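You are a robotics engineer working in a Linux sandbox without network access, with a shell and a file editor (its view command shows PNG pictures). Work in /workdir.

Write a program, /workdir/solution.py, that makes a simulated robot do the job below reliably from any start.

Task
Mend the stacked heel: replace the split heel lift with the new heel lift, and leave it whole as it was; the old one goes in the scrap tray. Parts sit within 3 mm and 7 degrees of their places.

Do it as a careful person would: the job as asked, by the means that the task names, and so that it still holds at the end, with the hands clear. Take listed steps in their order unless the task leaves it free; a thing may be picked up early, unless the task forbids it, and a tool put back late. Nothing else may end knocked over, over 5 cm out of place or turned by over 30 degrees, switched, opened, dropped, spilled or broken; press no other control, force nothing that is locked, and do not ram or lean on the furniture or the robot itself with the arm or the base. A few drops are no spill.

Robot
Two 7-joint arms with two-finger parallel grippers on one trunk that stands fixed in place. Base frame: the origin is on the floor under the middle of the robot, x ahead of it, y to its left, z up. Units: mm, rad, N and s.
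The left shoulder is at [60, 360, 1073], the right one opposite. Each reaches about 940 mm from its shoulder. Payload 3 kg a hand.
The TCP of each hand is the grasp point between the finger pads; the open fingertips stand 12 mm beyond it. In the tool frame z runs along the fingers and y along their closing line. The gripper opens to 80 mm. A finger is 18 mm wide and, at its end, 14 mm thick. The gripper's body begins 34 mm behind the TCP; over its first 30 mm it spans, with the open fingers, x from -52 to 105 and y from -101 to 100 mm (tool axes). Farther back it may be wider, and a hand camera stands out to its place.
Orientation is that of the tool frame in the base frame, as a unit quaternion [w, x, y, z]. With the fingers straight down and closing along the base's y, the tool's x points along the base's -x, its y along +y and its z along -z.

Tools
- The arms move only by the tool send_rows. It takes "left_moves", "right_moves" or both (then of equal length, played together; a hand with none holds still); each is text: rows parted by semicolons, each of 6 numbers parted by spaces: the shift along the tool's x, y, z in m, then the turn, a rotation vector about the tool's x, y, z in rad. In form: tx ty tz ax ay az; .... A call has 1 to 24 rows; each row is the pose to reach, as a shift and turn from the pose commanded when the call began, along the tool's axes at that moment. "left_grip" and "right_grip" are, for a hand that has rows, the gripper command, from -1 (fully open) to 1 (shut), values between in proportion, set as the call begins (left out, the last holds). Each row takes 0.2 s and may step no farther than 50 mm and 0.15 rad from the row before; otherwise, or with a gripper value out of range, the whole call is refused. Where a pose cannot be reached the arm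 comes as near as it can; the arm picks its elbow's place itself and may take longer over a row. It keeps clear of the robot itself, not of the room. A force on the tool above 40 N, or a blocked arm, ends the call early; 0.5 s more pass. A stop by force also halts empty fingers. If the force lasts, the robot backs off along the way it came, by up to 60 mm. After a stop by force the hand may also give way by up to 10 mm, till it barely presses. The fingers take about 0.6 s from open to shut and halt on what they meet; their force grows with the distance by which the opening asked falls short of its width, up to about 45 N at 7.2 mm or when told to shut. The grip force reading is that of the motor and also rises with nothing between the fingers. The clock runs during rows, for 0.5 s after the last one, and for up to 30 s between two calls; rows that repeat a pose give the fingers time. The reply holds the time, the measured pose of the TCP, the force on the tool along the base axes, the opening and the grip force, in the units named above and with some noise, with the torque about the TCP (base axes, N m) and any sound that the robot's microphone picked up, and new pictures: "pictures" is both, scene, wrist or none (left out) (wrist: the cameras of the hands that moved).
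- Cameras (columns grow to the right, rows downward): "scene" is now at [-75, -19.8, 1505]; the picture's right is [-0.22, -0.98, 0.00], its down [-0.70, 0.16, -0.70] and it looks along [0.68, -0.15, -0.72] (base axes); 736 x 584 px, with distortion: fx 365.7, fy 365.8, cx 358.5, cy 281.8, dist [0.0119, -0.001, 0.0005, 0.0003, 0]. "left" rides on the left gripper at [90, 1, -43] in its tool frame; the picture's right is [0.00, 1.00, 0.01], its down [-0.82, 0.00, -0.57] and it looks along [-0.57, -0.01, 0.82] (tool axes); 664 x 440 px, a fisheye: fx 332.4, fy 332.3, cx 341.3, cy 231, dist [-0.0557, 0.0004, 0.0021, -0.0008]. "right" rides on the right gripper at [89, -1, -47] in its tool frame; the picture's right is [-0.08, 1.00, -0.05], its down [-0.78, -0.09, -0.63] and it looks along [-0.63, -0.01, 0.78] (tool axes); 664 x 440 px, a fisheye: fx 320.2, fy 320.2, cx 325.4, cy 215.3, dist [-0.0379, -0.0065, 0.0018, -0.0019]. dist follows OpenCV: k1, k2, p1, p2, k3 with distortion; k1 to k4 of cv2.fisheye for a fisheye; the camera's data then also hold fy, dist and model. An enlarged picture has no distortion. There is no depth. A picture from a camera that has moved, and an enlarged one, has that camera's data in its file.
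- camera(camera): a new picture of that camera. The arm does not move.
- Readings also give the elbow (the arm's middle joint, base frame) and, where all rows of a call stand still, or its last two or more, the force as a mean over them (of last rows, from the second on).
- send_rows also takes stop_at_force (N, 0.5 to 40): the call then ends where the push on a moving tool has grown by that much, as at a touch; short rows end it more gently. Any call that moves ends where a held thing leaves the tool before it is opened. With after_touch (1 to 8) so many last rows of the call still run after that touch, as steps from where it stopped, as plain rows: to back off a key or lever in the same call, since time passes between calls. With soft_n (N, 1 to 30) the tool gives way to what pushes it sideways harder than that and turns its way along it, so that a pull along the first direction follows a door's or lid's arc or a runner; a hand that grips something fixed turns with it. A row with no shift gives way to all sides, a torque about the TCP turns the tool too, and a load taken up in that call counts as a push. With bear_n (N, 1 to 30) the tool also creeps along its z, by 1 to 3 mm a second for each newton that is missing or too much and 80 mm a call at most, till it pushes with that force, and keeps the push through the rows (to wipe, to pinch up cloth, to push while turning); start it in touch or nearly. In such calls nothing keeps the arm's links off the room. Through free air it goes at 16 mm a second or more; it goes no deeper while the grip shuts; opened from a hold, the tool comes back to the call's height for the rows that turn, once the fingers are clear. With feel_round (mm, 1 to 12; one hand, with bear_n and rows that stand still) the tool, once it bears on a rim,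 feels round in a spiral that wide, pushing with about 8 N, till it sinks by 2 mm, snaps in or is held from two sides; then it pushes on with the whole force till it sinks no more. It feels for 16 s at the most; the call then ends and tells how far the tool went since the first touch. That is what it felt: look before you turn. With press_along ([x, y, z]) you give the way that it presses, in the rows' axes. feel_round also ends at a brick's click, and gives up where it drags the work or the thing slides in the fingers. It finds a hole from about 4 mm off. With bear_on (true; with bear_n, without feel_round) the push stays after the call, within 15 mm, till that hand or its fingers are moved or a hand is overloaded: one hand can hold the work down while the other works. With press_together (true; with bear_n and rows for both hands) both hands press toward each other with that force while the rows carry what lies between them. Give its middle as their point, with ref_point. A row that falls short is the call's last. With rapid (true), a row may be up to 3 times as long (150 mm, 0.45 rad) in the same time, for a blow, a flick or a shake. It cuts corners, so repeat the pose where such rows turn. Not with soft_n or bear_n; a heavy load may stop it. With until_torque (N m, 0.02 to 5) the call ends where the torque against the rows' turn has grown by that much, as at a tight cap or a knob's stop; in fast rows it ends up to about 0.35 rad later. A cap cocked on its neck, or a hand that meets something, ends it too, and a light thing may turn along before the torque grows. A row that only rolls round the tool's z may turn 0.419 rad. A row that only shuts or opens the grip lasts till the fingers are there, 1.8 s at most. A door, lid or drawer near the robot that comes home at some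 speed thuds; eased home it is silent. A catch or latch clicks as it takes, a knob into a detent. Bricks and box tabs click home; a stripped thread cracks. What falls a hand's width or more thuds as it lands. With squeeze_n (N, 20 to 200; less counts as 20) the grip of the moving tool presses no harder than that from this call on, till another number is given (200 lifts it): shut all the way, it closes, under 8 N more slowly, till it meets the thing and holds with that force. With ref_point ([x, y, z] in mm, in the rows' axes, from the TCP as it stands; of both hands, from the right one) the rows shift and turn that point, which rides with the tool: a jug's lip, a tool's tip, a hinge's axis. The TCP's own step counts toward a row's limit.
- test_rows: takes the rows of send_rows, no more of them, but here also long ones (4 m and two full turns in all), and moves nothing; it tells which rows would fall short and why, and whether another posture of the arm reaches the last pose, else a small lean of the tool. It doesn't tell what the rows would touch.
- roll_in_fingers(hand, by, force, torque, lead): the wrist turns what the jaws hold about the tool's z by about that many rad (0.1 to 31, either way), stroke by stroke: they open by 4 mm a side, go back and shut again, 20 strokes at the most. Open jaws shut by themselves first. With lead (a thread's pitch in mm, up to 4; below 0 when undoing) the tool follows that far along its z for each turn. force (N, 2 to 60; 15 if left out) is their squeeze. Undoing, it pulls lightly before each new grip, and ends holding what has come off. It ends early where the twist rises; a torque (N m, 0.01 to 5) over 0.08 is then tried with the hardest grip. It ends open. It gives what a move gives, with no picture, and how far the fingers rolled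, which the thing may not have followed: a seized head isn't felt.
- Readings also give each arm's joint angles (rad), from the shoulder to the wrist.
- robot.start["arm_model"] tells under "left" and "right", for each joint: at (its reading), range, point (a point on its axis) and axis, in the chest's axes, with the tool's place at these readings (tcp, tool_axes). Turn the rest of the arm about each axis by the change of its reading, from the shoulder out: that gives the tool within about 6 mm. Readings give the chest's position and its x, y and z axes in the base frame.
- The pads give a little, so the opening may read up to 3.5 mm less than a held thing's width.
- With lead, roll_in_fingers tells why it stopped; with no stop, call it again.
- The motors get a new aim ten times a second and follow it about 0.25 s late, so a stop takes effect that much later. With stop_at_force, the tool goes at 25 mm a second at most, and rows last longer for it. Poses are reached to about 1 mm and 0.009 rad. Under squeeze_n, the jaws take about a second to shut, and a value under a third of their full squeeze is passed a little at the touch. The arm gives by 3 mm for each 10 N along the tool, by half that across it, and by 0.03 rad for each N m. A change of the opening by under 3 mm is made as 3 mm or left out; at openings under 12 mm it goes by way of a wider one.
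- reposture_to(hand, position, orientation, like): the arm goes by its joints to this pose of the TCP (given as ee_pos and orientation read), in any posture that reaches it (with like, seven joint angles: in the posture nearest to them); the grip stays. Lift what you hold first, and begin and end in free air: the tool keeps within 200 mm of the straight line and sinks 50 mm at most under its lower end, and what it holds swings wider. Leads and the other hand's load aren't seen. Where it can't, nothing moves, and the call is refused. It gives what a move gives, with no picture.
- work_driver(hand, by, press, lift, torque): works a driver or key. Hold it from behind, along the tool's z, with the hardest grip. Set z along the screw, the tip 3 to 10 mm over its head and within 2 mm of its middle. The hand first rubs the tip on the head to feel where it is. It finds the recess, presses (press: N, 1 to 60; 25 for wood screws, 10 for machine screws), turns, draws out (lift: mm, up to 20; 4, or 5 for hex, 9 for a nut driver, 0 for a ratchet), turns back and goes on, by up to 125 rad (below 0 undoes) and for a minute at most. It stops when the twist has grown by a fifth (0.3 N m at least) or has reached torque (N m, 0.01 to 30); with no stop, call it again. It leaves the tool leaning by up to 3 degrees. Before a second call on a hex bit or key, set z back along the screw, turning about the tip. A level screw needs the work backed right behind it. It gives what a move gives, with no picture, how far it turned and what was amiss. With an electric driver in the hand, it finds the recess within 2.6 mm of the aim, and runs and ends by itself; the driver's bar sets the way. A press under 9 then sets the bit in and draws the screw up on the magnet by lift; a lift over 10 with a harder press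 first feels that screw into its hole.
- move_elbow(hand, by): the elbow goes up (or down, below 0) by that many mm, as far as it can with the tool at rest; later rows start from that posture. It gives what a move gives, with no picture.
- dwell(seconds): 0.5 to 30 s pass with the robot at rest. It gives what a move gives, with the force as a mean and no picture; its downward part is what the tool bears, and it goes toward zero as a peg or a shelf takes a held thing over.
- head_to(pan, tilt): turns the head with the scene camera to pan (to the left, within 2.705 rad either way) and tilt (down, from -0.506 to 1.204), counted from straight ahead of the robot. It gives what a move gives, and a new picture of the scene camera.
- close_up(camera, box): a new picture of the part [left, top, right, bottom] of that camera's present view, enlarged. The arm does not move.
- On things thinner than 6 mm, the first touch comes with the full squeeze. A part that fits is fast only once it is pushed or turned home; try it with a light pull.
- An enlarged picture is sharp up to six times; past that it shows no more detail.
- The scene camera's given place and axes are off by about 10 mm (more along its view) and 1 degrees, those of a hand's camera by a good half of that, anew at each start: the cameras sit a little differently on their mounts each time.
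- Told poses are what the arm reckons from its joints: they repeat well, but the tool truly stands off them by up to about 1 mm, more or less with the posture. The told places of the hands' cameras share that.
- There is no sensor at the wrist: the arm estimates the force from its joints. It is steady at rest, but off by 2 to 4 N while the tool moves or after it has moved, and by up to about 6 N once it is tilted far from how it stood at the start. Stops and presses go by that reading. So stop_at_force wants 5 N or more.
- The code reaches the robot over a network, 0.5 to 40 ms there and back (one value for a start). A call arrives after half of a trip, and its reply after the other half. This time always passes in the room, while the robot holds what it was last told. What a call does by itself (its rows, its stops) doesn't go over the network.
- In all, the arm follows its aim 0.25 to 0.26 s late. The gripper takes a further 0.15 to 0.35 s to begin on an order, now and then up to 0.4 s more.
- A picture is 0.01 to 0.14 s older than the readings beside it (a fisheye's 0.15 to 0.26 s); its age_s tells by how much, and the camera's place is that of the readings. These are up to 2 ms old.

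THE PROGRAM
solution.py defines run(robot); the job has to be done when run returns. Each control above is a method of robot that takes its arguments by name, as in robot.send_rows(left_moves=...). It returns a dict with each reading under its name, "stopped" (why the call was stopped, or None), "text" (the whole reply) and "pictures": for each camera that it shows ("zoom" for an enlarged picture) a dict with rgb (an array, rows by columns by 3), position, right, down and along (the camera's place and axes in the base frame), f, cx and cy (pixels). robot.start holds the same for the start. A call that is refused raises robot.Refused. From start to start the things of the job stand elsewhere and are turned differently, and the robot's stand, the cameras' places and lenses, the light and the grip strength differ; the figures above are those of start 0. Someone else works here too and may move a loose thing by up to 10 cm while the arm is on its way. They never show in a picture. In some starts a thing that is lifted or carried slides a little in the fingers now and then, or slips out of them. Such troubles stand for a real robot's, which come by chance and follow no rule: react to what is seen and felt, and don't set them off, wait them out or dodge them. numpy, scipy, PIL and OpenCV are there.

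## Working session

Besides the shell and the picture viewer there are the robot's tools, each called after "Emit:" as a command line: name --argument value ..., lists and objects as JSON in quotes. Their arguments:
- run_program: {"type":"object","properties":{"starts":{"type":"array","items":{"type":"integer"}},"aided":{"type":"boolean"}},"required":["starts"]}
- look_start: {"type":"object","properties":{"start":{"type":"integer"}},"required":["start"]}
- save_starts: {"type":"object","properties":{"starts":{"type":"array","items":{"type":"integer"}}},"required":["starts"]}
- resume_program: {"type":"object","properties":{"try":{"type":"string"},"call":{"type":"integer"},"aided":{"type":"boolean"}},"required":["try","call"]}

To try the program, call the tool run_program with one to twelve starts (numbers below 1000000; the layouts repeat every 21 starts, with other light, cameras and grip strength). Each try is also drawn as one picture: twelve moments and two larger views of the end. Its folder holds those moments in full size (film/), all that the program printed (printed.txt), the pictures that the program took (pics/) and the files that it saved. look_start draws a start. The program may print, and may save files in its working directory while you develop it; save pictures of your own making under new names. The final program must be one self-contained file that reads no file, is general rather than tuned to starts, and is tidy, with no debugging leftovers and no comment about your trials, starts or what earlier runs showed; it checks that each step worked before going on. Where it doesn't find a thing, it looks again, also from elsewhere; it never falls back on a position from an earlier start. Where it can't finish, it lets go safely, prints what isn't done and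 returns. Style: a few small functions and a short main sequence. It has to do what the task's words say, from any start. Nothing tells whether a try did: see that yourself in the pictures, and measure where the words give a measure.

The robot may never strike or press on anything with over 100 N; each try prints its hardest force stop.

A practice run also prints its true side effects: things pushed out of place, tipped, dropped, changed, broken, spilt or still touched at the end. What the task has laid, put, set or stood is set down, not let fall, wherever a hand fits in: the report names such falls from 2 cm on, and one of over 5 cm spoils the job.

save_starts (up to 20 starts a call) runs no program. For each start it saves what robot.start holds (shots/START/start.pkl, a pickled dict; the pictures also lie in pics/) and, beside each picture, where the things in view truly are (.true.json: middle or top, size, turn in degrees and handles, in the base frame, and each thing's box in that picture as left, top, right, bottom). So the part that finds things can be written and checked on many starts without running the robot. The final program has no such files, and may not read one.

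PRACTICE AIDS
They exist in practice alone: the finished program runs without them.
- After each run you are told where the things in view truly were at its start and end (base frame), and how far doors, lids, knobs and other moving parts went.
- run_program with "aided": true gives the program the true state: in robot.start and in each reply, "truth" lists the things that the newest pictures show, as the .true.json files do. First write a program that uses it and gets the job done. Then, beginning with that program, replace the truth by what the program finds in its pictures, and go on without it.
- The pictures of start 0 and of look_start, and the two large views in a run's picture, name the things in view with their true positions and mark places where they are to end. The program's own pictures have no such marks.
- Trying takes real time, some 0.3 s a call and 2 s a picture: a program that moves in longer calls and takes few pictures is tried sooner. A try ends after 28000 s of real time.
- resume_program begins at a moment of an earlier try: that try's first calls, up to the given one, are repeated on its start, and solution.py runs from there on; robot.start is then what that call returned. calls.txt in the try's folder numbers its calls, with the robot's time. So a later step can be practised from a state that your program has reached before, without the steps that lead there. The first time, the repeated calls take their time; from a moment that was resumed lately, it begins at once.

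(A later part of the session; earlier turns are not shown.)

```bash
cd /workdir && cat p2.py
```

```text
# ---------------------------------------------------------------- the bench

HAND_BODY = np.concatenate([grid((-22, 22), span(104, 26), [36]), grid((-32, 32), span(104, 26), (85, 140)),
                            grid((-108, -75), (-16, 16), (30, 65)), grid([53], (-18, 18), (45, 90)),
                            grid((-46, 46), [0], (110, 160))])
LOADED_HAND = np.concatenate([HAND_BODY, grid(span(32, 16), span(28, 14), [-15]), grid([0], (-42, 42), [-12])])
SHOE_DISCS = np.array([(-5, 38), (25, 38), (55, 38), (85, 44), (105, 44), (125, 45), (150, 42), (178, 34)])
TALLEST = 200.0
BLOCKED = 1000


class Bench:
    """A map of the bench top: where it is bare, where it ends, and how tall the things on it may be."""
    STEP, REACH = 2.5, 700

    def __init__(self, heel):
        self.centre = heel[:3, 3] - HEEL_HEIGHT * UP
        self.height = self.centre[2]
        self.shoe = apply(heel, grid(SHOE_DISCS[:, 0], [0], [0]))
        self.bare, self.tops, self.lines, self.bumps = False, TALLEST, 0, []
        self.points = self.front = None

    def add(self, view, hand, loaded):
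        plan, self.points = view.from_above(self.centre, self.REACH, self.STEP)
        rays = self.points - view.camera[:3, 3]
        limit = apply(hand, np.array([[-45.0 if loaded else -16.0, 0, -16]]))[0] - view.camera[:3, 3]
        seen = (rays @ np.cross(hand[:3, 1], limit) > 0) & (norm(rays, axis=2) < -1.6 * rays[..., 2])
        seen &= ndimage.minimum_filter(plan.picture["rgb"].max(2), 5) > 0
        light = plan.tone.mean(2)
        rough = cv2.morphologyEx(plan.tone, cv2.MORPH_GRADIENT, np.ones((3, 3))).max(2)
        even = seen & (rough < 0.06)
        shade = plan.tone - np.median(plan.tone[even & (light >= np.percentile(light[even], 60))], 0)
        plain = seen & (rough < 0.13) & (np.ptp(shade, axis=2) < 0.15) & (shade.mean(2) > -0.6)
        labels = ndimage.label(ndimage.binary_opening(plain, iterations=3))[0]
        bare = (labels > 0) & (np.bincount(labels.ravel())[labels] * self.STEP ** 2 > 20000)
        self.bare = np.where(seen, bare, self.bare)
        self.lines |= cv2.Canny(np.uint8(60 * (light - np.log(DARK))), 25, 50) * seen
        for z in np.arange(0, TALLEST, 12):
            looked_through = sample(np.float32(bare), plan.project(self.points + z * UP)) > 0.5
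            self.tops = np.minimum(self.tops, np.where(looked_through, z, TALLEST))

    def find_front(self):
        """The front edge is the longest straight line that runs between the shoe and the robot."""
        found = cv2.HoughLines(self.lines, 1, np.radians(0.25), 50)
        for distance, angle in [] if found is None else found.reshape(-1, 2):
            normal = np.array([np.cos(angle), -np.sin(angle), 0])
            offset = normal @ self.points[0, 0] + distance * self.STEP
            normal, offset = normal * np.sign(offset), abs(offset)
            if normal @ self.centre - offset > 90 and normal @ self.centre > 0.7 * norm(self.centre[:2]):
                self.front = normal, offset
                self.tops[self.depth(self.points) < 25] = 0
                return True
        return False

    def depth(self, points):
        """How far behind the front edge."""
        return points @ self.front[0] - self.front[1]

    def read(self, chart, points):
        return sample(np.float32(chart), (points - self.points[0, 0])[..., :2] / (self.STEP, -self.STEP))

    def at_back(self):
        """The part behind the shoe, where things stand whose tops may pass for bare bench."""
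        return self.depth(self.points) > self.depth(self.centre) + 60

    def room(self):
        """For each map point, the distance to the nearest thing or edge."""
        return ndimage.distance_transform_edt(self.bare & (self.depth(self.points) > 0) & ~self.at_back()) * self.STEP

    def beside_shoe(self, points):
        return (norm(points[..., None, :2] - self.shoe[:, :2], axis=-1) - SHOE_DISCS[:, 1]).min(-1)

    def crowding(self, hands):
        """A cost for each hand pose: a little for space not seen empty, a lot for the shoe, the bench or a past bump."""
        points = apply(np.array(hands), HAND_BODY)
        heights = points[..., 2] - self.height
        gap = np.minimum(np.maximum(self.beside_shoe(points), heights - HEEL_HEIGHT), 2 * (heights - 3)).min(-1)
        bumps = sum(norm((points - apply(bump, HAND_BODY))[..., :2], axis=2).max(1) < 30 for bump in self.bumps)
        unseen = (self.read(self.tops, points) > heights).sum(-1)
        return 3 * unseen + np.maximum(25 - gap, 0) + 100 * bumps + BLOCKED * (gap < 3)

    def carry_heights(self, hands):
        """How low a loaded hand may pass through each of these poses."""
        tops = np.max([self.tops, HEEL_HEIGHT * (self.beside_shoe(self.points) < 0), 110 * self.at_back()], 0)
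        points = apply(hands, LOADED_HAND)
        needed = (self.read(ndimage.maximum_filter(tops, 13), points) - points[..., 2]).max(1) + hands[:, 2, 3]
        return self.height + np.clip(needed + 15, 55, HEEL_HEIGHT + 32)


# ---------------------------------------------------------------- an arm

class Miss(Exception):
    """A step did not work; it may be tried again."""


TOOL_TO_HAND = pose(pitch=np.pi)
STRETCH = 683.0


def spaced(track, step):
    """A track of hand coordinates, cut into steps that fit into one row each."""
    change = np.diff(track, axis=0)
    turn = norm(change[:, 3:6], axis=1) + np.abs(change[:, 6])
    rows = np.r_[0, np.cumsum(np.maximum(norm(change[:, :3], axis=1) / step, turn / 0.13) + 1e-6)]
    ticks = np.linspace(0, rows[-1], int(rows[-1]) + 2)
    return np.column_stack([np.interp(ticks, rows, column) for column in track.T])


def poses(track):
    return twist(track[:, :6]) @ twist(np.outer(track[:, 6], np.eye(6)[5]))


class Arm:
    """One arm with its camera. The hand's frame is the tool's, turned over: z up the wrist, x away from the camera."""

    def __init__(self, robot, side):
        self.robot, self.side, self.reply = robot, side, robot.start
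        self.shoulder = np.add(robot.start["chest position"], robot.start["arm_model"][side]["point"][0])
        self.mid_turn = np.pi / 4 if side == "right" else -np.pi / 4
        self.lens = View(robot.start["pictures"][side])
        self.mount = inv(self.hand) @ self.lens.told
        self.fix, self.white, self.calibrated = np.eye(4), 1.0, False
        self.aim, self.grip, self.shut = self.hand, None, False

    @property
    def hand(self):
        tool = pose(self.reply[f"{self.side}_ee_pos"])
        tool[:3, :3] = Rotation.from_quat(np.roll(self.reply[f"{self.side}_orientation"], -1)).as_matrix()
        return tool @ TOOL_TO_HAND

    @property
    def opening(self):
        return self.reply[f"{self.side}_grip_width"]

    @property
    def loaded(self):
        return self.shut and self.opening > 6 and self.reply[f"{self.side}_grip_force"] > 5

    def bearing(self, point):
        return np.arctan2(point[1] - self.shoulder[1], point[0] - self.shoulder[0])

    def distance(self, point):
        return norm(point[:2] - self.shoulder[:2])

    def polar(self, bearing, radius, z, pitch=0.0):
        return pose((*self.shoulder[:2], z), bearing) @ pose((radius, 0, 0), pitch=pitch)

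    def slack(self, hand):
        """How much farther the arm could stretch at this pose; below 0 where it, or the wrist's turn, falls short."""
        flange = (hand[:3, 3] - self.shoulder) @ hand[:3, :3] + 207 * UP
        if abs(wrap(-np.arctan2(flange[1], flange[0]) - self.mid_turn)) > 2.8:
            return -1.0
        return STRETCH - np.hypot(norm(flange[:2]) - 88, flange[2])

    def coordinates(self, hand):
        """A pose as its place, its lean and its turn, the last within the range that the wrist's stops allow."""
        lean = Rotation.align_vectors(hand[:3, 2], UP)[0]
        middle = self.bearing(hand[:3, 3]) + self.mid_turn
        return np.r_[hand[:3, 3], lean.as_rotvec(), middle + wrap(yaw_of(lean.inv().as_matrix() @ hand[:3, :3]) - middle)]

    def line(self, goal):
        return np.array([self.coordinates(self.aim), self.coordinates(goal)])

    def send(self, hands, **options):
        """Play these poses; False if stopped. Rows count from the aim: where the hand is, or lower if it presses."""
        rows = [untwist(TOOL_TO_HAND @ inv(self.aim) @ hand @ TOOL_TO_HAND) / (1e3, 1e3, 1e3, 1, 1, 1) for hand in hands]
        options[f"{self.side}_moves"] = "; ".join(" ".join(f"{value:.5f}" for value in row) for row in rows)
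        try:
            self.reply = self.robot.send_rows(**options)
        except self.robot.Refused as why:
            raise Miss(f"a move was refused ({why})") from why
        pressing = self.reply[f"{self.side}_force"][2] > 4 and not self.reply["stopped"]
        self.aim = raised(self.hand, min(hands[-1][2, 3] - self.hand[2, 3], 0) if pressing else 0)
        print("#", self.side, self.reply["t"], show(hands[-1]), "->", show(self.hand), self.reply[f"{self.side}_force"], self.opening, self.reply[f"{self.side}_grip_force"], (self.reply["stopped"] or "")[:75], [l for l in self.reply["text"].split("\n") if "heard" in l or "reach" in l or "felt" in l or "touch" in l])
        return not self.reply["stopped"]

    def follow(self, track, step, **options):
        """Move along a track of coordinates; False if the hand did not get to its end."""
        hands = poses(np.r_[spaced(track, step)[1:], track[-1:]])
        parts = np.array_split(hands, len(hands) // 23 + 1)
        return all(self.send(part, **options) for part in parts) and close(self.hand, hands[-1], 8, 0.06)

    def go(self, goal, step=35.0, **options):
        return self.follow(self.line(goal), step, **options)

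    def move(self, goal, step=35.0, **options):
        self.check(self.go(goal, step, **options))

    def check(self, arrived):
        if not arrived:
            raise Miss(f"the {self.side} hand did not arrive ({self.reply['stopped'] or 'out of reach'})")

    def unwind(self):
        """Take up the first posture again if the shoulder has wound itself toward a stop."""
        joints, position, orientation = (f"{self.side}_{name}" for name in ("joint angles", "ee_pos", "orientation"))
        if abs(self.reply[joints][2]) > 1.5:
            with suppress(self.robot.Refused):
                self.reply = self.robot.reposture_to(hand=self.side, position=self.reply[position],
                                                     orientation=self.reply[orientation], like=self.robot.start[joints])
            self.aim = self.hand
            print("# unwound", self.reply[joints])

    def rise(self, z):
        if self.hand[2, 3] < z - 5:
            self.move(raised(self.hand, z - self.hand[2, 3]), 25)

    def feel(self, goal, force):
        """Creep toward the goal until the hand is pushed back; gives how far above the goal it stands."""
        self.go(goal, 1.5, stop_at_force=force)
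        return self.hand[2, 3] - goal[2, 3]

    def jaws(self, opening, ease=0.0):
        self.shut = opening == 0
        if abs(self.opening - opening) > 2:
            self.send([raised(self.hand, ease)] * 4, **{f"{self.side}_grip": 1 - opening / 40})

    def look(self):
        return View(self.robot.camera(camera=self.side)["pictures"][self.side], self.fix, self.white)

    def look_at(self, point, radius):
        camera = self.hand @ self.mount @ self.fix
        pixel = self.lens.project(point[None], camera)[0]
        half = self.lens.picture["f"] * np.arctan2(radius, norm(point - camera[:3, 3]))
        return View(enlarge(self.robot, self.side, self.lens, pixel, half), self.fix, self.white)


def enlarge(robot, camera, view, pixel, half):
    half = min(half, view.size.min() / 2)
    pixel = np.clip(pixel, half, view.size - half)
    return robot.close_up(camera=camera, box=[int(v) for v in (*(pixel - half), *(pixel + half))])["pictures"]["zoom"]
```

```bash
cd /workdir && sed -n 1,330p p3.py
```

```text
# ---------------------------------------------------------------- the workshop

GOOD_FIT = 0.58
TIGHT = 40
TRIES = 14


@dataclass
class Layer:
    name: str
    level: int
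    place: np.ndarray | None = None
    warmth: float | None = None

    @cached_property
    def model(self):
        return layer_model(self.level)


class Shop:
    """The robot and what it knows of the work."""

    def __init__(self, robot):
        self.robot = robot
        self.right, self.left = self.arms = Arm(robot, "right"), Arm(robot, "left")
        self.heel = self.bench = self.tray = self.last_spot = None
        self.layers = []

    @property
    def clear_z(self):
        return self.heel[2, 3] + 60

    @property
    def holder(self):
        return next((arm for arm in self.arms if arm.loaded), None)

    def other(self, arm):
        return self.left if arm is self.right else self.right

    def seat(self, level):
        return raised(self.heel, THICK * (level - TIP_LEVEL))

    def reaches(self, arm, hand):
        return arm.slack(hand) > 0 and arm.slack(raised(hand, self.clear_z - hand[2, 3])) > 0

    def stow(self, arm):
        home = arm.polar(-0.25 * arm.mid_turn, 380, arm.shoulder[2] + 30)
        if not close(arm.hand, home, 15, 0.1):
            arm.rise(home[2, 3] - 80)
            arm.go(home)
            arm.unwind()
            arm.move(home)

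    def travel(self, arm, goal):
        """Up, across at a clear height, and down."""
        self.stow(self.other(arm))
        arm.rise(self.clear_z)
        arm.move(raised(goal, max(self.clear_z - goal[2, 3], 0)))
        if goal[2, 3] < self.clear_z:
            self.descend(arm, goal)

    def carry(self, arm, goal):
        """Across as low as there is room, so that a layer that slips has no long fall, and then down."""
        line = arm.line(goal)
        track = spaced(line, 8)
        track[:, 2] = ndimage.maximum_filter1d(self.bench.carry_heights(poses(track)), 3)
        track[:, 2] = ndimage.grey_closing(track[:, 2], 9, mode="nearest")
        track[-1, 2] = max(track[-1, 2], goal[2, 3])
        print("# carry", (track[::3, 2] - self.bench.height).round().astype(int).tolist())
        arm.check(arm.follow(np.r_[line[:1], track], 22))
        self.descend(arm, goal)

    def descend(self, arm, goal):
        """Go down with a feel for anything in the way, and remember where that was."""
        if not arm.go(goal, 10, stop_at_force=10):
            if self.bench and (arm.loaded or not arm.shut):
                self.bench.bumps.append(goal)
            raise Miss(f"the {arm.side} hand did not get down to its goal")

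    def recover(self, why):
        print(f"Trying again: {why}")
        for arm in self.arms:
            if arm.shut and not arm.loaded:
                self.last_spot = arm.hand[:3, 3]
                arm.jaws(80)
            if self.heel is not None and arm.hand[2, 3] < self.clear_z - 5:
                arm.go(raised(arm.hand, 35 if arm.loaded else self.clear_z - arm.hand[2, 3]), 15)
            if "out of reach" in str(why) and not arm.loaded:
                with suppress(Miss):
                    self.stow(arm)

    def persist(self, step, *args):
        for _ in range(2):
            try:
                return step(self, *args)
            except Miss as why:
                self.recover(why)
        return step(self, *args)


# ---------------------------------------------------------------- finding the heel

def stripe_spots(view, count):
    """Pixels that look like the heel's stripes: dark over light over red."""
    tone = cv2.blur(np.log(view.picture["rgb"] + DARK), (5, 1))
    light, red = tone.mean(2), tone[..., 0] - tone[..., 2]
    score = np.max([np.min([light - np.roll(light, k, 0), light - np.roll(light, 2 * k, 0),
                            1.5 * (np.roll(red, -k, 0) - np.roll(red, k, 0)),
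                            3.0 * (np.roll(red, -k, 0) - np.roll(red, -2 * k, 0))], 0) for k in (2, 3, 4)], 0)
    peaks = zip(*np.nonzero(score == ndimage.maximum_filter(score, 25)))
    return [peak[::-1] for peak in sorted(peaks, key=lambda p: -score[p])[:count]]


def spot_heel(shop):
    """The heel's rough pose, from the head camera."""
    arm, model = shop.right, layer_model(TIP_LEVEL)
    pan, tilt = shop.robot.start["head pan, tilt"]
    for turn in (0.0, -0.3, 0.4, -0.9):
        if turn:
            arm.move(arm.polar(turn, 420, arm.shoulder[2] + 80))
        view = View(shop.robot.head_to(pan=pan + turn, tilt=tilt)["pictures"]["scene"])
        for pixel in stripe_spots(view, 10):
            ray = view.camera[:3, 3] + np.outer(np.geomspace(600, 1600, 25), view.ray(pixel)) + 1.5 * THICK * UP
            centres = [p for p in ray if norm(p - arm.shoulder) < 950 and p[2] < arm.shoulder[2]]
            if centres:
                zoom = View(enlarge(shop.robot, "scene", view, pixel, 0.09 * view.picture["f"]))
                fit, place = fit_flat(zoom, model, centres, 50)
                print("# spot", pixel, round(fit, 2), show(place), support(zoom, stack_model(TIP_LEVEL), place))
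                if fit > GOOD_FIT and support(zoom, stack_model(TIP_LEVEL), place) > GOOD_FIT:
                    return place
    raise Miss("the heel was not found")


def circle_round(shop, arm, model, place):
    """Views of a level thing from several sides, and its pose as each of them has it."""
    views, places = [], []
    for turn, aside, height in ((0, 0, 70), (0, 70, 40), (1.3, 0, 30), (0, -70, 110), (0, 0, 0), (-0.8, 0, 70), (-1.4, 0, 0)):
        point = place[:3, 3]
        above = arm.polar(arm.bearing(point), min(arm.distance(point), 735), shop.clear_z + height)
        shop.travel(arm, above @ pose((0, aside, 0), turn))
        view = arm.look_at(point - THICK * UP, 58 if views else 85)
        depths = span(12, 6) if views else span(48, 8)
        fit, found = fit_flat(view, model, point + np.outer(depths, UP), 35 if views else 60)
        print("# circle", round(fit, 2), show(found))
        if fit > 0.5:
            place = found
            views.append(view)
            places.append(found)
    if len(views) < 5:
        raise Miss(f"the {arm.side} camera had too few good views to be calibrated")
    return views, places


def calibrate(arm, views, places, model, height):
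    """Correct the arm's camera so that its views agree; one view may be left out as a misfit."""
    for odd in (None, *range(len(views))):
        kept = [k for k in range(len(views)) if k != odd]
        fix, place, worst = fit_camera([views[k] for k in kept], [places[k] for k in kept], model, height)
        print("# calib", odd, untwist(fix).round(4), show(place), round(worst, 2))
        if worst < 2.5:
            arm.fix, arm.white, arm.calibrated = fix, arm.look().cast(), True
            return place
    raise Miss(f"the views of the {arm.side} camera do not agree")


def press_top(shop, force=0):
    """Touch the rubber tip with the fingertips and press on it; gives the height of its top."""
    arm = shop.right
    shop.travel(arm, raised(shop.heel, 45))
    arm.jaws(14)
    touched = arm.feel(raised(shop.heel, FINGERTIP - 35), 8) > 2
    if touched and force:
        arm.feel(raised(arm.hand, -28), force)
    height = arm.hand[2, 3] - FINGERTIP
    arm.rise(shop.clear_z)
    arm.jaws(80)
    if not touched:
        raise Miss("the heel was not felt where it was seen")
    return height


def measure_heel(shop):
    """Find the heel, calibrate the right hand's camera on it and tell which lift is split."""
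    arm, model = shop.right, stack_model(TIP_LEVEL)
    shop.stow(shop.left)
    shop.heel = spot_heel(shop)
    views, places = circle_round(shop, arm, model, shop.heel)
    shop.heel = calibrate(arm, views, places, model, np.median([place[2, 3] for place in places]))
    shop.heel = calibrate(arm, views, places, model, press_top(shop))
    sideways = sorted(zip(views, places), key=lambda seen: -abs(np.divide(*(inv(seen[1]) @ seen[0].camera)[1:3, 3])))
    marks = np.median([crack_marks(view, refine(view, model, place, range(6))) for view, place in sideways[:3]], 0)
    print("# marks", marks.round(2))
    if marks.max() < 0.08:
        raise Miss("no lift shows a split")
    return int(marks.argmax())


# ---------------------------------------------------------------- finding loose things

def overlook(shop, point, height=60.0):
    """A wide view of the bench round this point, from the side that the shoe hides least."""
    arm, away = shop.right, point - shop.bench.shoe.mean(0)
    point = point + 60 * away / norm(away)
    shop.travel(arm, arm.polar(arm.bearing(point), np.clip(arm.distance(point) - 50, 400, 660), shop.clear_z + height, 0.35))
    view = arm.look()
    shop.bench.add(view, arm.hand, arm.loaded)
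    return view


def sweep(shop, radius):
    """Points on the bench along an arc through the arm's reach."""
    bearing = shop.right.bearing(shop.heel[:3, 3])
    return [shop.right.polar(bearing + turn, radius, shop.bench.height)[:3, 3] for turn in (-0.35, 0, 0.3, 0.62)]


def search(shop, name, find, first):
    """Try `find` on views from over the first points, then from ever other places."""
    for point in (*first, *sweep(shop, 720), *sweep(shop, 540)):
        place = find(overlook(shop, point))
        if place is not None:
            return place
    raise Miss(f"the {name} was not found")


def tray_in(shop, view):
    """(score, pose) of the tray's rim, from the outline of what is blue in the view."""
    centre = np.r_[view.camera[:2, 3], shop.bench.height + TRAY[2]]
    plan, points = view.from_above(centre, 400, 1.5)
    blue = ndimage.binary_opening(view.warmth_at(points) < -0.09) & view.inside(view.project(points))
    mask = View({**plan.picture, "rgb": 255.0 * np.dstack([ndimage.binary_fill_holes(blue)] * 3)})
    for score, place in candidates(mask, tray_model(), centre, 320, 3, 2.5) if blue.any() else []:
        if np.mean(view.warmth_at(apply(place, grid(span(55, 5), span(45, 5), [0]))) < -0.09) > 0.55:
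            print("# tray", round(score, 2), show(place))
            return score, refine(mask, tray_model(), place, (0, 1, 5))
    return 0.0, None


def locate_tray(shop, first):
    def find(view):
        score, place = tray_in(shop, view)
        if score > 0.55 and (score < 0.9 or norm(place[:2, 3] - view.camera[:2, 3]) > 160):
            score, place = tray_in(shop, overlook(shop, place[:3, 3], 110))
        return place if score > 0.8 else None

    shop.tray = search(shop, "scrap tray", find, first)


def warmth_of(view, place):
    return np.median(view.warmth_at(apply(upper_face(place), grid((-3, 3, 18), (-12, -8, 8, 12), [0]))))


def look_again(arm, layer, place, others=()):
    """The layer's exact pose if it lies about there and its colour is not rather that of one of the others."""
    view = arm.look_at(place[:3, 3], 55)
    fit, found = fit_loose(view, layer.model, place)
    warmth = warmth_of(view, found)
    print("# again", layer.name, round(fit, 2), show(found), round(warmth, 2), layer.warmth and round(layer.warmth, 2))
    if fit < GOOD_FIT:
        return None
    if layer.warmth is None:
        layer.warmth = warmth
    nearest = min((abs(warmth - other.warmth) for other in others if other.warmth is not None), default=1)
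    return found if abs(warmth - layer.warmth) < nearest + 0.05 + 0.2 * abs(layer.warmth) else None


def likely_spots(shop, view, layer):
    """Poses at which the view seems to show the layer, on the bench or higher up: the likeliest first."""
    below = np.r_[view.camera[:2, 3], shop.bench.height + THICK + REST_HEIGHT / 2]
    found = candidates(view, layer.model, below, 350, 10)
    for depth in (-8, 10, 30, 50):
        found += candidates(view, layer.model, shop.heel[:3, 3] - depth * UP, 200, 2)
    print("# cands", [round(float(s), 2) for s, _ in found])
    return [place for score, place in sorted(found, key=lambda c: -c[0]) if score > 0.48]


def layer_in(shop, view, layer):
    """Look for a layer in a wide view just taken, and check each likely spot in an enlarged one."""
    def is_new(place):
        return not any(norm(place[:2, 3] - other[:2, 3]) < 18 and abs(wrap(yaw_of(place) - yaw_of(other))) < 0.13
                       for other in known)

    known = [shop.heel] + [other.place for other in shop.layers if other.place is not None]
    for spot in [spot for spot in likely_spots(shop, view, layer) if is_new(spot)][:6]:
        found = look_again(shop.right, layer, spot, shop.layers)
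        if found is not None and is_new(found):
            return found
    return None


def layer_on_heel(shop, layer):
    """The layer's pose if it is on its seat, stuck on the pins or perched on them."""
    shop.travel(shop.right, raised(shop.heel, 60))
    for level in range(layer.level, TIP_LEVEL + 2):
        found = look_again(shop.right, layer, shop.seat(level), shop.layers)
        if found is not None and (norm(found[:2, 3] - shop.heel[:2, 3]) < 2.5 or found[2, 3] > shop.heel[2, 3] + 3):
            return found
    return None


def locate(shop, layer):
    """Find a layer whose place is not known, beginning where it was lost."""
    if norm(shop.last_spot[:2] - shop.heel[:2, 3]) < 50:
        layer.place = layer_on_heel(shop, layer)
    if layer.place is None:
        layer.place = search(shop, layer.name, lambda view: layer_in(shop, view, layer), [shop.last_spot])


def look_in_hand(arm, layer):
    """Measure how the layer sits in the fingers now; `arm.grip` is the hand's pose in the layer's frame."""
    view = arm.look_at((arm.hand @ inv(arm.grip))[:3, 3], 52)
    hand = view.told @ inv(arm.mount)
    fit, found = best_fit(view, layer.model, [hand @ inv(arm.grip)], range(6))
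    if fit < 0.8:
        slid = hand @ twist(grid(span(12, 1.5), [0], span(9, 1.5), span(0.2, 0.067), span(0.5, 0.0625), [0])) @ inv(arm.grip)
        fit, found = best_fit(view, layer.model, [found, *best_places(view, layer.model, slid, 0.6, 8)], range(6))
    print("# in hand", layer.name, round(fit, 2), show(inv(found) @ hand), "was", show(arm.grip))
    if fit > GOOD_FIT:
        arm.grip = inv(found) @ hand
    return fit > GOOD_FIT


def survey(shop, new):
    """Map the bench and find the scrap tray and the new lift."""
    shop.bench = Bench(shop.heel)
    views = [overlook(shop, point, 130) for point in sweep(shop, 690)]
    if not shop.bench.find_front():
        raise Miss("the bench's edge was not found")
    print("# front", shop.bench.front, shop.bench.depth(shop.heel[:3, 3]))
```

```bash
cd /workdir && sed -n 331,650p p3.py; cat rec.py; cat ctx.sh; cat ed.py; cat harness.py; cat pics.py
```

```text
    trays = sorted((tray_in(shop, view) for view in views), key=lambda found: -found[0])
    locate_tray(shop, [place[:3, 3] for score, place in trays if score])
    lifts = [candidates(view, new.model, shop.bench.centre + (THICK + REST_HEIGHT) * UP, 480, 1)[0] for view in views]
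    shop.last_spot = max(lifts, key=lambda found: found[0])[1][:3, 3]
    locate(shop, new)


# ---------------------------------------------------------------- choosing grips and spots

def grip_pose(level, quarter=0, pitch=0.0):
    """The hand's pose in a layer's frame, with the fingertips just short of the layer's underside."""
    x = BREAST - (59.0 - 2.0 * level) / 2 if quarter % 2 else 3.0
    return pose((x, 0, FINGERTIP * np.cos(pitch) + 9 * abs(np.sin(pitch)) - THICK + 1.0), quarter * np.pi / 2, pitch)


def lowest(place, layer):
    return apply(place, layer.model[:, 0])[:, 2].min()


def fingertips(opening):
    return grid((-9, 9), (-opening / 2 - 14, -opening / 2, opening / 2, opening / 2 + 14), [-FINGERTIP])


def cheapest(options, costs, failure):
    if min(costs, default=BLOCKED) >= BLOCKED:
        raise Miss(failure)
    print("# cost", round(min(costs), 1), "of", len(costs), failure)
    return options[np.argmin(costs)]


def choose_grip(shop, layer):
    """The arm and the plainest grip with which there is room to take the layer, and how tight that is."""
    face, tips, bench = upper_face(layer.place), fingertips(width(layer.level) + 14), shop.bench
    if close(layer.place, shop.seat(layer.level), 5, 0.1):
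        return 0, shop.right, grip_pose(layer.level)
    options = [(2 * BLOCKED, None, None)]
    floor = min(bench.height, lowest(layer.place, layer))
    for arm, quarter, pitch in product(shop.arms, range(4), (0, -0.15, 0.15, -0.3, 0.3, 0.45, 0.6)):
        hand = face @ grip_pose(layer.level, quarter, pitch)
        short = max(floor + 0.5 - apply(hand, tips)[:, 2].min(), 0)
        hand = hand @ pose(short * UP)
        if shop.reaches(arm, hand) and short < 5.5:
            cost = (0, 14, 6, 14)[quarter] + 30 * abs(pitch) + 20 * (arm is shop.left) + 8 * short
            cost += bench.crowding([hand])[0] + bench.read(~bench.bare, apply(hand, tips)).sum()
            options.append((cost, arm, inv(layer.place) @ hand))
    return min(options, key=lambda option: option[0])


def choose_drag(shop, layer):
    """Where one open fingertip can be set on the layer and where to draw it to, and how tight that is."""
    arm, bench, face = shop.right, shop.bench, upper_face(layer.place)
    shifts = np.array([(70 * np.cos(a), 70 * np.sin(a), 0) for a in np.radians(np.arange(0, 360, 15))])
    ways = face[:3, 3] + shifts[:, None] * np.array([0.6, 0.8, 1.0, 1.3])[:, None]
    shift = pose(shifts[np.argmax(bench.read(bench.room(), ways).sum(1) - 0.1 * bench.depth(ways).sum(1))])
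    starts, costs = [], []
    for yaw, pitch, side, x, y in grid(np.radians(np.arange(0, 360, 15)), (0, -0.3, 0.35, 0.7), (-1, 1), (-18, 0, 16), span(14, 14)):
        touch = apply(face, np.array([(x, y, 0)]))[0]
        start = pose(touch, yaw, pitch) @ pose((0, 0, 0), roll=-0.1 * side) @ pose((-9 * np.sign(pitch), -47 * side, FINGERTIP))
        if shop.reaches(arm, start) and arm.slack(shift @ start) > 0:
            starts.append(start)
            costs.append(10 * abs(pitch) + np.hypot(x, y) / 3)
    if not starts:
        return 2 * BLOCKED, None, None
    costs = costs + np.maximum(bench.crowding(starts), bench.crowding(shift @ starts))
    return costs.min(), starts[costs.argmin()], shift


def parking_spot(shop, arm, grip):
    """A pose for the held layer's upper face on bare bench, where the right hand can take it with the plain grip."""
    bench, plain = shop.bench, grip_pose(0)
    room, points = bench.room()[::5, ::5], bench.points[::5, ::5]
    for other in shop.layers:
        if other.place is not None:
            room = np.minimum(room, norm(points[..., :2] - other.place[:2, 3], axis=2) - 35)
    spots, costs = [], []
    for point, free in zip(points[room > 48], room[room > 48]):
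        for turn in (-1.5, -0.75, 0.0, 0.75, 1.5, 2.3, 3.1):
            spot = pose(point + THICK * UP, shop.right.bearing(point) + turn)
            slack = min(shop.right.slack(spot @ plain), arm.slack(spot @ grip))
            if slack > 15:
                spots.append(spot)
                costs.append(norm(point[:2] - shop.heel[:2, 3]) / 40 + abs(np.diff(arm.line(spot @ grip)[:, 6])[0]) + turn
                             + max(60 - free, 0) / 3 + max(140 - bench.depth(point), 0) / 8 + max(60 - slack, 0) / 20
                             + 10 * ((inv(shop.heel) @ spot)[0, 3] > 0))
    if spots:
        costs = costs + bench.crowding(spots @ plain) + bench.crowding(spots @ grip)
    return cheapest(spots, costs, "there is no free spot on the bench")


def tray_pose(shop, arm, layer):
    """A hand pose that lays the held layer on the tray's floor, leaning only where it has to."""
    hands, costs = [], []
    body = np.concatenate([apply(inv(arm.grip), layer.model[:, 0]), fingertips(arm.opening + 8)])
    for yaw, pitch, x, y in grid(np.radians(np.arange(0, 360, 15)), (0, -0.15, -0.3, 0.3, 0.5), span(24, 8), span(16, 8)):
        hand = pose((x, y, 0), yaw, pitch)
        points = apply(hand, body)
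        gap = (TRAY[:2] / 2 - 3 - np.abs(points[:, :2])).min()
        hand = raised(shop.tray @ hand, TRAY_FLOOR - TRAY[2] - points[:, 2].min())
        if gap > 3 and shop.reaches(arm, hand):
            hands.append(hand)
            costs.append(40 * abs(pitch) + 2 * max(12 - gap, 0) + abs(wrap(yaw_of(hand) - yaw_of(arm.hand))))
    return cheapest(hands, costs + shop.bench.crowding(hands) if hands else [], "the hand can't get into the tray")


# ---------------------------------------------------------------- handling layers

def confirm(arm, layer, place):
    """The layer's exact pose, provided that it still lies at this place."""
    layer.place = look_again(arm, layer, place)
    if layer.place is None or not close(layer.place, place, 15, 0.15):
        raise Miss(f"the {layer.name} does not lie as expected")
    return layer.place


def drag_out(shop, layer, start, shift):
    """Draw the layer toward open bench with one fingertip."""
    arm, shop.last_spot, layer.place = shop.right, (shift @ layer.place)[:3, 3], None
    arm.jaws(80)
    shop.travel(arm, raised(start, 12))
    arm.feel(raised(start, -8), 6)
    arm.go(shift @ raised(arm.hand, -2.5), 4, stop_at_force=18)
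    arm.rise(shop.clear_z)


def pick(shop, layer):
    """Take the layer from its place; gives the arm that holds it."""
    cost, arm, grip = choose_grip(shop, layer)
    print("# grip", round(cost, 1), arm and arm.side, arm and show(grip))
    if cost > TIGHT and layer.place[2, 3] < shop.bench.height + 2 * THICK:
        drag_cost, start, shift = choose_drag(shop, layer)
        print("# drag", round(drag_cost, 1), start is not None and (show(start), show(shift)))
        if drag_cost + TIGHT < min(cost, BLOCKED):
            drag_out(shop, layer, start, shift)
            raise Miss(f"the {layer.name} had to be drawn into the open first")
    if cost >= BLOCKED:
        raise Miss(f"no hand can get at the {layer.name}")
    place, shop.last_spot = layer.place, layer.place[:3, 3]
    if not arm.calibrated:
        place = calibrate(arm, *circle_round(shop, arm, layer.model, place), layer.model, place[2, 3])
    arm.jaws(width(layer.level) + 16)
    shop.travel(arm, raised(place @ grip, 60))
    place = confirm(arm, layer, place)
    shop.descend(arm, place @ grip @ pose(15 * UP))
    place = confirm(arm, layer, place)
    if close(place, shop.seat(layer.level), 2, 0.05):
        shop.heel = shop.heel @ twist(untwist(inv(shop.seat(layer.level)) @ place) * (0.4, 0.4, 0, 0, 0, 0.4))
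    if arm.feel(place @ grip, 8) > 4:
        shop.bench.bumps.append(place @ grip)
        raise Miss(f"a finger met something beside the {layer.name}")
    arm.jaws(0, 0.7 if arm.reply["stopped"] else 0)
    arm.grip, layer.place = inv(place) @ arm.hand, None
    if not arm.loaded or abs(arm.opening - width(layer.level)) > 6:
        arm.jaws(80)
        raise Miss(f"the fingers missed the {layer.name}")
    on_pins = norm(place[:2, 3] - shop.heel[:2, 3]) < 35
    arm.move(raised(arm.hand, 18 + on_pins * (shop.heel[2, 3] - place[2, 3])), 4)
    return arm


def let_go(shop, arm, layer, opening):
    """Release the layer where it bears, back off, and see how it lies."""
    if not arm.loaded:
        raise Miss(f"the {layer.name} slipped out of the fingers")
    place = arm.hand @ inv(arm.grip)
    shop.last_spot = place[:3, 3]
    arm.jaws(opening, 1.5)
    arm.move(raised(arm.hand, 65), 15)
    layer.place = look_again(arm, layer, levelled(place))


def set_down(shop, arm, layer, hand, opening):
    """Carry the held layer to this hand pose, less what it has slid, and lower it until it bears."""
    place = hand @ inv(arm.grip)
    shop.carry(arm, raised(hand, 35))
    if arm.calibrated:
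        look_in_hand(arm, layer)
    hand = raised(hand, lowest(place, layer) - lowest(hand @ inv(arm.grip), layer))
    shop.descend(arm, raised(hand, 12))
    if arm.feel(raised(hand, -1.5), 8) > 9 and arm.loaded:
        shop.bench.bumps.append(hand)
        raise Miss(f"the {layer.name} met something before it was down")
    let_go(shop, arm, layer, opening)


def hand_over(shop, giver, layer):
    """Turn the layer over by passing it to the other hand, which takes it crosswise from its other face."""
    def aside(arm):
        return pose(point + (-50, 0.55 * arm.shoulder[1], 0), arm.mid_turn)

    taker = shop.other(giver)
    ahead = np.outer(np.arange(600, 750, 10), (1, 0, 0)) + (shop.clear_z + 10) * UP
    point = ahead[np.argmin(np.abs(shop.bench.depth(ahead) - 180))]
    shop.travel(giver, aside(giver))
    giver.move(pose(point, roll=2 * giver.mid_turn) @ pose(yaw=giver.mid_turn))
    if not look_in_hand(giver, layer):
        raise Miss(f"the {layer.name} can't be made out in the hand")
    place, across = giver.hand @ inv(giver.grip), abs(giver.grip[1, 1]) > 0.7
    takes = [place @ grip_pose(layer.level, quarter + across) @ pose(-UP) for quarter in (0, 2)]
    take = min(takes, key=lambda hand: abs(taker.coordinates(hand)[6]))
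    taker.jaws(80)
    for hand in (aside(taker), take @ pose(90 * UP), take @ pose(30 * UP)):
        taker.move(hand)
    if taker.go(take, 4, stop_at_force=12):
        taker.jaws(0)
    taker.grip = inv(place) @ taker.hand
    keeper, free = (taker, giver) if taker.loaded else (giver, taker)
    free.jaws(80)
    free.move(free.hand @ pose(90 * UP), 15)
    free.move(aside(free))
    shop.travel(keeper, pose(point, keeper.bearing(point) + keeper.mid_turn))


def park(shop, arm, layer):
    """Set the held layer down on the bench, or first turn it the right way up."""
    if arm.grip[2, 2] < 0:
        hand_over(shop, arm, layer)
    else:
        set_down(shop, arm, layer, parking_spot(shop, arm, arm.grip) @ arm.grip, arm.opening + 16)


def scrap(shop, arm, layer):
    """Lay the held layer in the tray, which is looked at again afterwards."""
    try:
        set_down(shop, arm, layer, tray_pose(shop, arm, layer), arm.opening + 8)
    finally:
        locate_tray(shop, [shop.tray[:3, 3]])


def thread(arm, entry, depth):
    """Feel the held layer on to the pins, which it meets at the hand pose `entry`, and slide it down them."""
    arm.move(raised(entry, 4), 3, stop_at_force=8)
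    if arm.feel(raised(entry, -5), 10) > 3.5 and arm.loaded:
        arm.send([arm.aim] * 2, bear_n=10, feel_round=3)
    for force in (10, 14, 18):
        left = arm.hand[2, 3] - entry[2, 3] + depth
        if arm.loaded and 1.8 < left < depth - 1:
            arm.feel(raised(entry, 4 - depth - 0.7 * force), force)
    if arm.loaded and entry[2, 3] - arm.hand[2, 3] < 2.5:
        raise Miss("the holes did not find the pins")


def stack(shop, arm, layer):
    """Put the held layer on the heel; one that sits awkwardly in the hand is set down to be taken anew."""
    def sits_well():
        return arm is shop.right and close(arm.grip, grip_pose(layer.level), 12, 0.36) and arm.slack(entry @ arm.grip) > 0

    entry = raised(shop.heel, THICK - PINS_BELOW_TOP)
    if sits_well():
        shop.carry(arm, raised(entry, 12) @ arm.grip)
    if not (sits_well() and look_in_hand(arm, layer) and sits_well()):
        return park(shop, arm, layer)
    thread(arm, entry @ arm.grip, entry[2, 3] - shop.seat(layer.level)[2, 3])
    return let_go(shop, arm, layer, arm.opening + 16)


def is_parked(shop, layer):
    return layer.place[2, 3] < shop.bench.height + 50


def is_scrapped(shop, layer):
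    corners = apply(inv(shop.tray) @ layer.place, layer.model[:, 0])
    return (np.abs(corners[:, :2]) < TRAY[:2] / 2 + 2).all() and corners[:, 2].max() < 2


def is_stacked(shop, layer):
    proud = 2.5 if layer.level == TIP_LEVEL else 0.0
    return close(layer.place, raised(shop.seat(layer.level), proud), 2.5 + proud, 0.1)


def bring(shop, layer, put, is_done):
    """Pick and put a layer until it is seen where it should be."""
    for _ in range(TRIES):
        try:
            if shop.holder is None and layer.place is None:
                locate(shop, layer)
            if shop.holder is None and is_done(shop, layer):
                return
            put(shop, shop.holder or pick(shop, layer), layer)
        except Miss as why:
            shop.recover(why)
    raise Miss(f"could not {put.__name__} the {layer.name}")


def press_home(shop):
    for force in (28, 32, 35):
        height = press_top(shop, force)
        print("# pressed", height - shop.heel[2, 3])
        if height < shop.heel[2, 3] + 0.45:
            return
    raise Miss("the rubber tip did not go home")


# ---------------------------------------------------------------- the job

def mend(shop):
    level = shop.persist(measure_heel)
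    upper = [Layer("rubber tip" if k == TIP_LEVEL else f"lift {k + 1}", k, shop.seat(k)) for k in range(TIP_LEVEL, level, -1)]
    split, new = Layer("split lift", level, shop.seat(level)), Layer("new lift", level)
    shop.layers = [*upper, split, new]
    shop.persist(survey, new)
    for layer in upper:
        bring(shop, layer, park, is_parked)
    bring(shop, split, scrap, is_scrapped)
    for layer in (new, *reversed(upper)):
        bring(shop, layer, stack, is_stacked)
    shop.persist(press_home)


def run(robot):
    shop = Shop(robot)
    try:
        mend(shop)
        print("The heel is mended.")
    except Miss as why:
        print(f"Not done: {why}")
    for arm in shop.arms:
        shop.stow(arm)

import sys as _sys, pickle as _pickle
class _Rec:
    """development wrapper: logs every call"""
    def __init__(s,robot):
        s._r=robot; s.start=robot.start; s.Refused=robot.Refused; s.log=[]; s.tag=''
        s._keep('start',{},robot.start)
    def _keep(s,name,kw,r):
        d={k:v for k,v in r.items() if k!='pictures'}
        d['pictures']={c:{k:v for k,v in p.items() if k!='rgb'} for c,p in r.get('pictures',{}).items()}
        s.log.append((name,s.tag,kw,d))
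    def __getattr__(s,name):
        def f(**kw):
            r=getattr(s._r,name)(**kw); s._keep(name,kw,r); return r
        return f
_run=run
def run(robot):
    r=_Rec(robot); old=_sys.stdout; _sys.stdout=open('log.txt','w')
    try: _run(r)
    finally:
        _sys.stdout.close(); _sys.stdout=old; _pickle.dump(r.log,open('log.pkl','wb'))
        print('\n'.join(l.strip().replace('Trying again','T').replace('did not arrive (stopped in','')[:85] for l in open('log.txt') if not l.startswith(('#',' ')))[-600:])
def show(T):
    e=np.degrees(Rotation.from_matrix(T[:3,:3]).as_euler('ZYX'))
    return '[%.1f %.1f %.1f | %.1f %.1f %.1f]'%(*T[:3,3],*e)
# usage: ctx.sh RUN before after [max]
grep -m${4:-1} -B$2 -A$3 "Trying again" runs/$1/log.txt | sed 's/np.float64//g; s/ (right hand)//; s/the force on the tool changed.*/FORCE/; s/ \[\]$//' | cut -c1-175
def sub(s,a,b):
    assert a in s, a
    return s.replace(a,b)
def between(s,a,b,new):
    i=s.index(a); j=s.index(b,i); return s[:i]+new+s[j:]
"""python3 harness.py RUN BODYFILE -> solution.py that rebuilds the shop of RUN (for resume_program) and runs body(shop)"""
import sys,pickle,os,numpy as np
os.system('sh build.sh')
import solution as S, dv
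run='runs/'+sys.argv[1]; fix,heel=dv.runinfo(S,run); st=pickle.load(open(run+'/log.pkl','rb'))[0][3]
am={s:{'point':[[float(v) for v in st['arm_model'][s]['point'][0]]]} for s in ('left','right')}
src=''.join(open(f).read() for f in ('p1.py','p2.py','p3.py'))+f'''
def run(robot):
    st=dict(robot.dwell(seconds=0.5)); st['arm_model']={am}; st['chest position']={[float(v) for v in st['chest position']]}
    st['pictures']={{c:robot.camera(camera=c)['pictures'][c] for c in ('left','right')}}
    robot.start=st
    shop=Shop(robot); shop.heel=np.array({heel.tolist()}); a=shop.right
    a.fix=np.array({fix.tolist()}); a.calibrated=True; a.white=a.look().cast()
    a.jaws(80); shop.bench=Bench(shop.heel)
    [overlook(shop, point, 130) for point in sweep(shop, 690)]; shop.bench.find_front()
    try: body(shop)
    except Miss as why: print('Not done',why)
'''+open(sys.argv[2]).read()+open('rec.py').read()
open('solution.py','w').write(src)
import sys,os,pickle,glob
run,t0,t1=sys.argv[1],float(sys.argv[2]),float(sys.argv[3]); n=int(sys.argv[4]) if len(sys.argv)>4 else 6
run='runs/'+run
log=pickle.load(open(run+'/log.pkl','rb'))
files={c:sorted(glob.glob(f'{run}/pics/*_{c}.png'),key=lambda f:int(f.split('/')[-1].split('_')[0])) for c in ['scene','left','right','zoom']}
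now=0;fs=[]
for _,_,kw,r in log:
    now=r.get('t',now)
    for c in r['pictures']:
        if files[c]:
            f=files[c].pop(0)
            if t0<=now<=t1: fs.append((now,f))
fs=fs[:n]; print([(t,f.split('/')[-1]) for t,f in fs])
os.system('python3 mont.py v/a.png %d 0.55 '%min(len(fs),4 if len(fs)>6 else 3)+' '.join(f for t,f in fs))
```

```bash
cd /workdir && sh ctx.sh 020_start7 12 6
```

```text
# grip 4.0 right [3.0 -0.0 3.0 | 0.0 0.0 0.0]
# right 291.9 [660.5 -350.9 927.8 | -96.2 -0.1 0.1] -> [660.6 -350.8 927.9 | -96.2 0.0 0.2] [0.5, -0.6, -0.4] 69.1 0.0 
# right 293.7 [548.8 -264.6 927.8 | -74.4 0.0 0.0] -> [548.3 -263.9 927.4 | -74.4 -0.3 0.0] [0.3, -0.9, 0.5] 69.1 0.1 
# right 300.1 [548.8 -264.6 785.6 | -74.4 0.0 0.0] -> [549.3 -265.5 785.6 | -74.4 -0.3 0.0] [-0.3, -0.8, 0.9] 69.1 0.0 
#   fits [(0.79)]
# again lift 3 0.79 [547.9 -261.9 722.3 | -74.4 0.0 0.0] 0.4 0.42
# right 303.0 [548.7 -264.7 740.3 | -74.4 0.0 0.0] -> [548.1 -263.9 740.4 | -74.4 0.3 -0.2] [0.2, -1.4, 1.4] 69.1 0.1 
#   fits [(0.81)]
# again lift 3 0.81 [547.8 -261.8 722.4 | -74.4 0.0 0.0] 0.39 0.42
# right 306.0 [548.6 -264.7 725.4 | -74.4 0.0 0.0] -> [548.9 -265.4 724.9 | -74.5 0.1 0.2] [-0.7, -1.1, 1.0] 69.1 0.0 
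# right 306.9 [548.9 -265.4 724.9 | -74.5 0.1 0.2] -> [548.3 -265.6 725.0 | -74.5 0.0 0.0] [-0.3, -1.4, -0.1] 63.4 0.1 stopped in row 1: the force on the tool passed its limit
# right 308.2 [548.3 -265.6 725.0 | -74.5 0.0 0.0] -> [548.3 -265.6 725.0 | -74.5 0.0 0.0] [-0.3, -1.4, -0.2] 79.9 0.2 
Trying again: the fingers missed the lift 3
# right 311.7 [548.3 -265.6 927.8 | -74.5 0.0 0.0] -> [548.0 -265.8 928.0 | -74.5 0.1 0.1] [0.2, -0.7, 0.8] 79.9 0.1 
# right 315.4 [475.5 -234.0 987.8 | 16.9 20.1 -0.0] -> [475.6 -234.3 987.7 | 17.0 20.1 -0.3] [-0.2, -1.4, 0.7] 79.9 0.1 
# cands [0.79, 0.76, 0.65, 0.54, 0.44, 0.41, 0.39, 0.39, 0.39, 0.36, 0.46, 0.44, 0.46, 0.43, 0.54, 0.44, 0.58, 0.49]
#   fits [(0.86)]
# again lift 3 0.86 [548.2 -261.9 722.3 | -74.5 0.0 0.0] 0.39 0.42
# grip 4.0 right [3.0 0.0 3.0 | -0.0 0.0 0.0]
```

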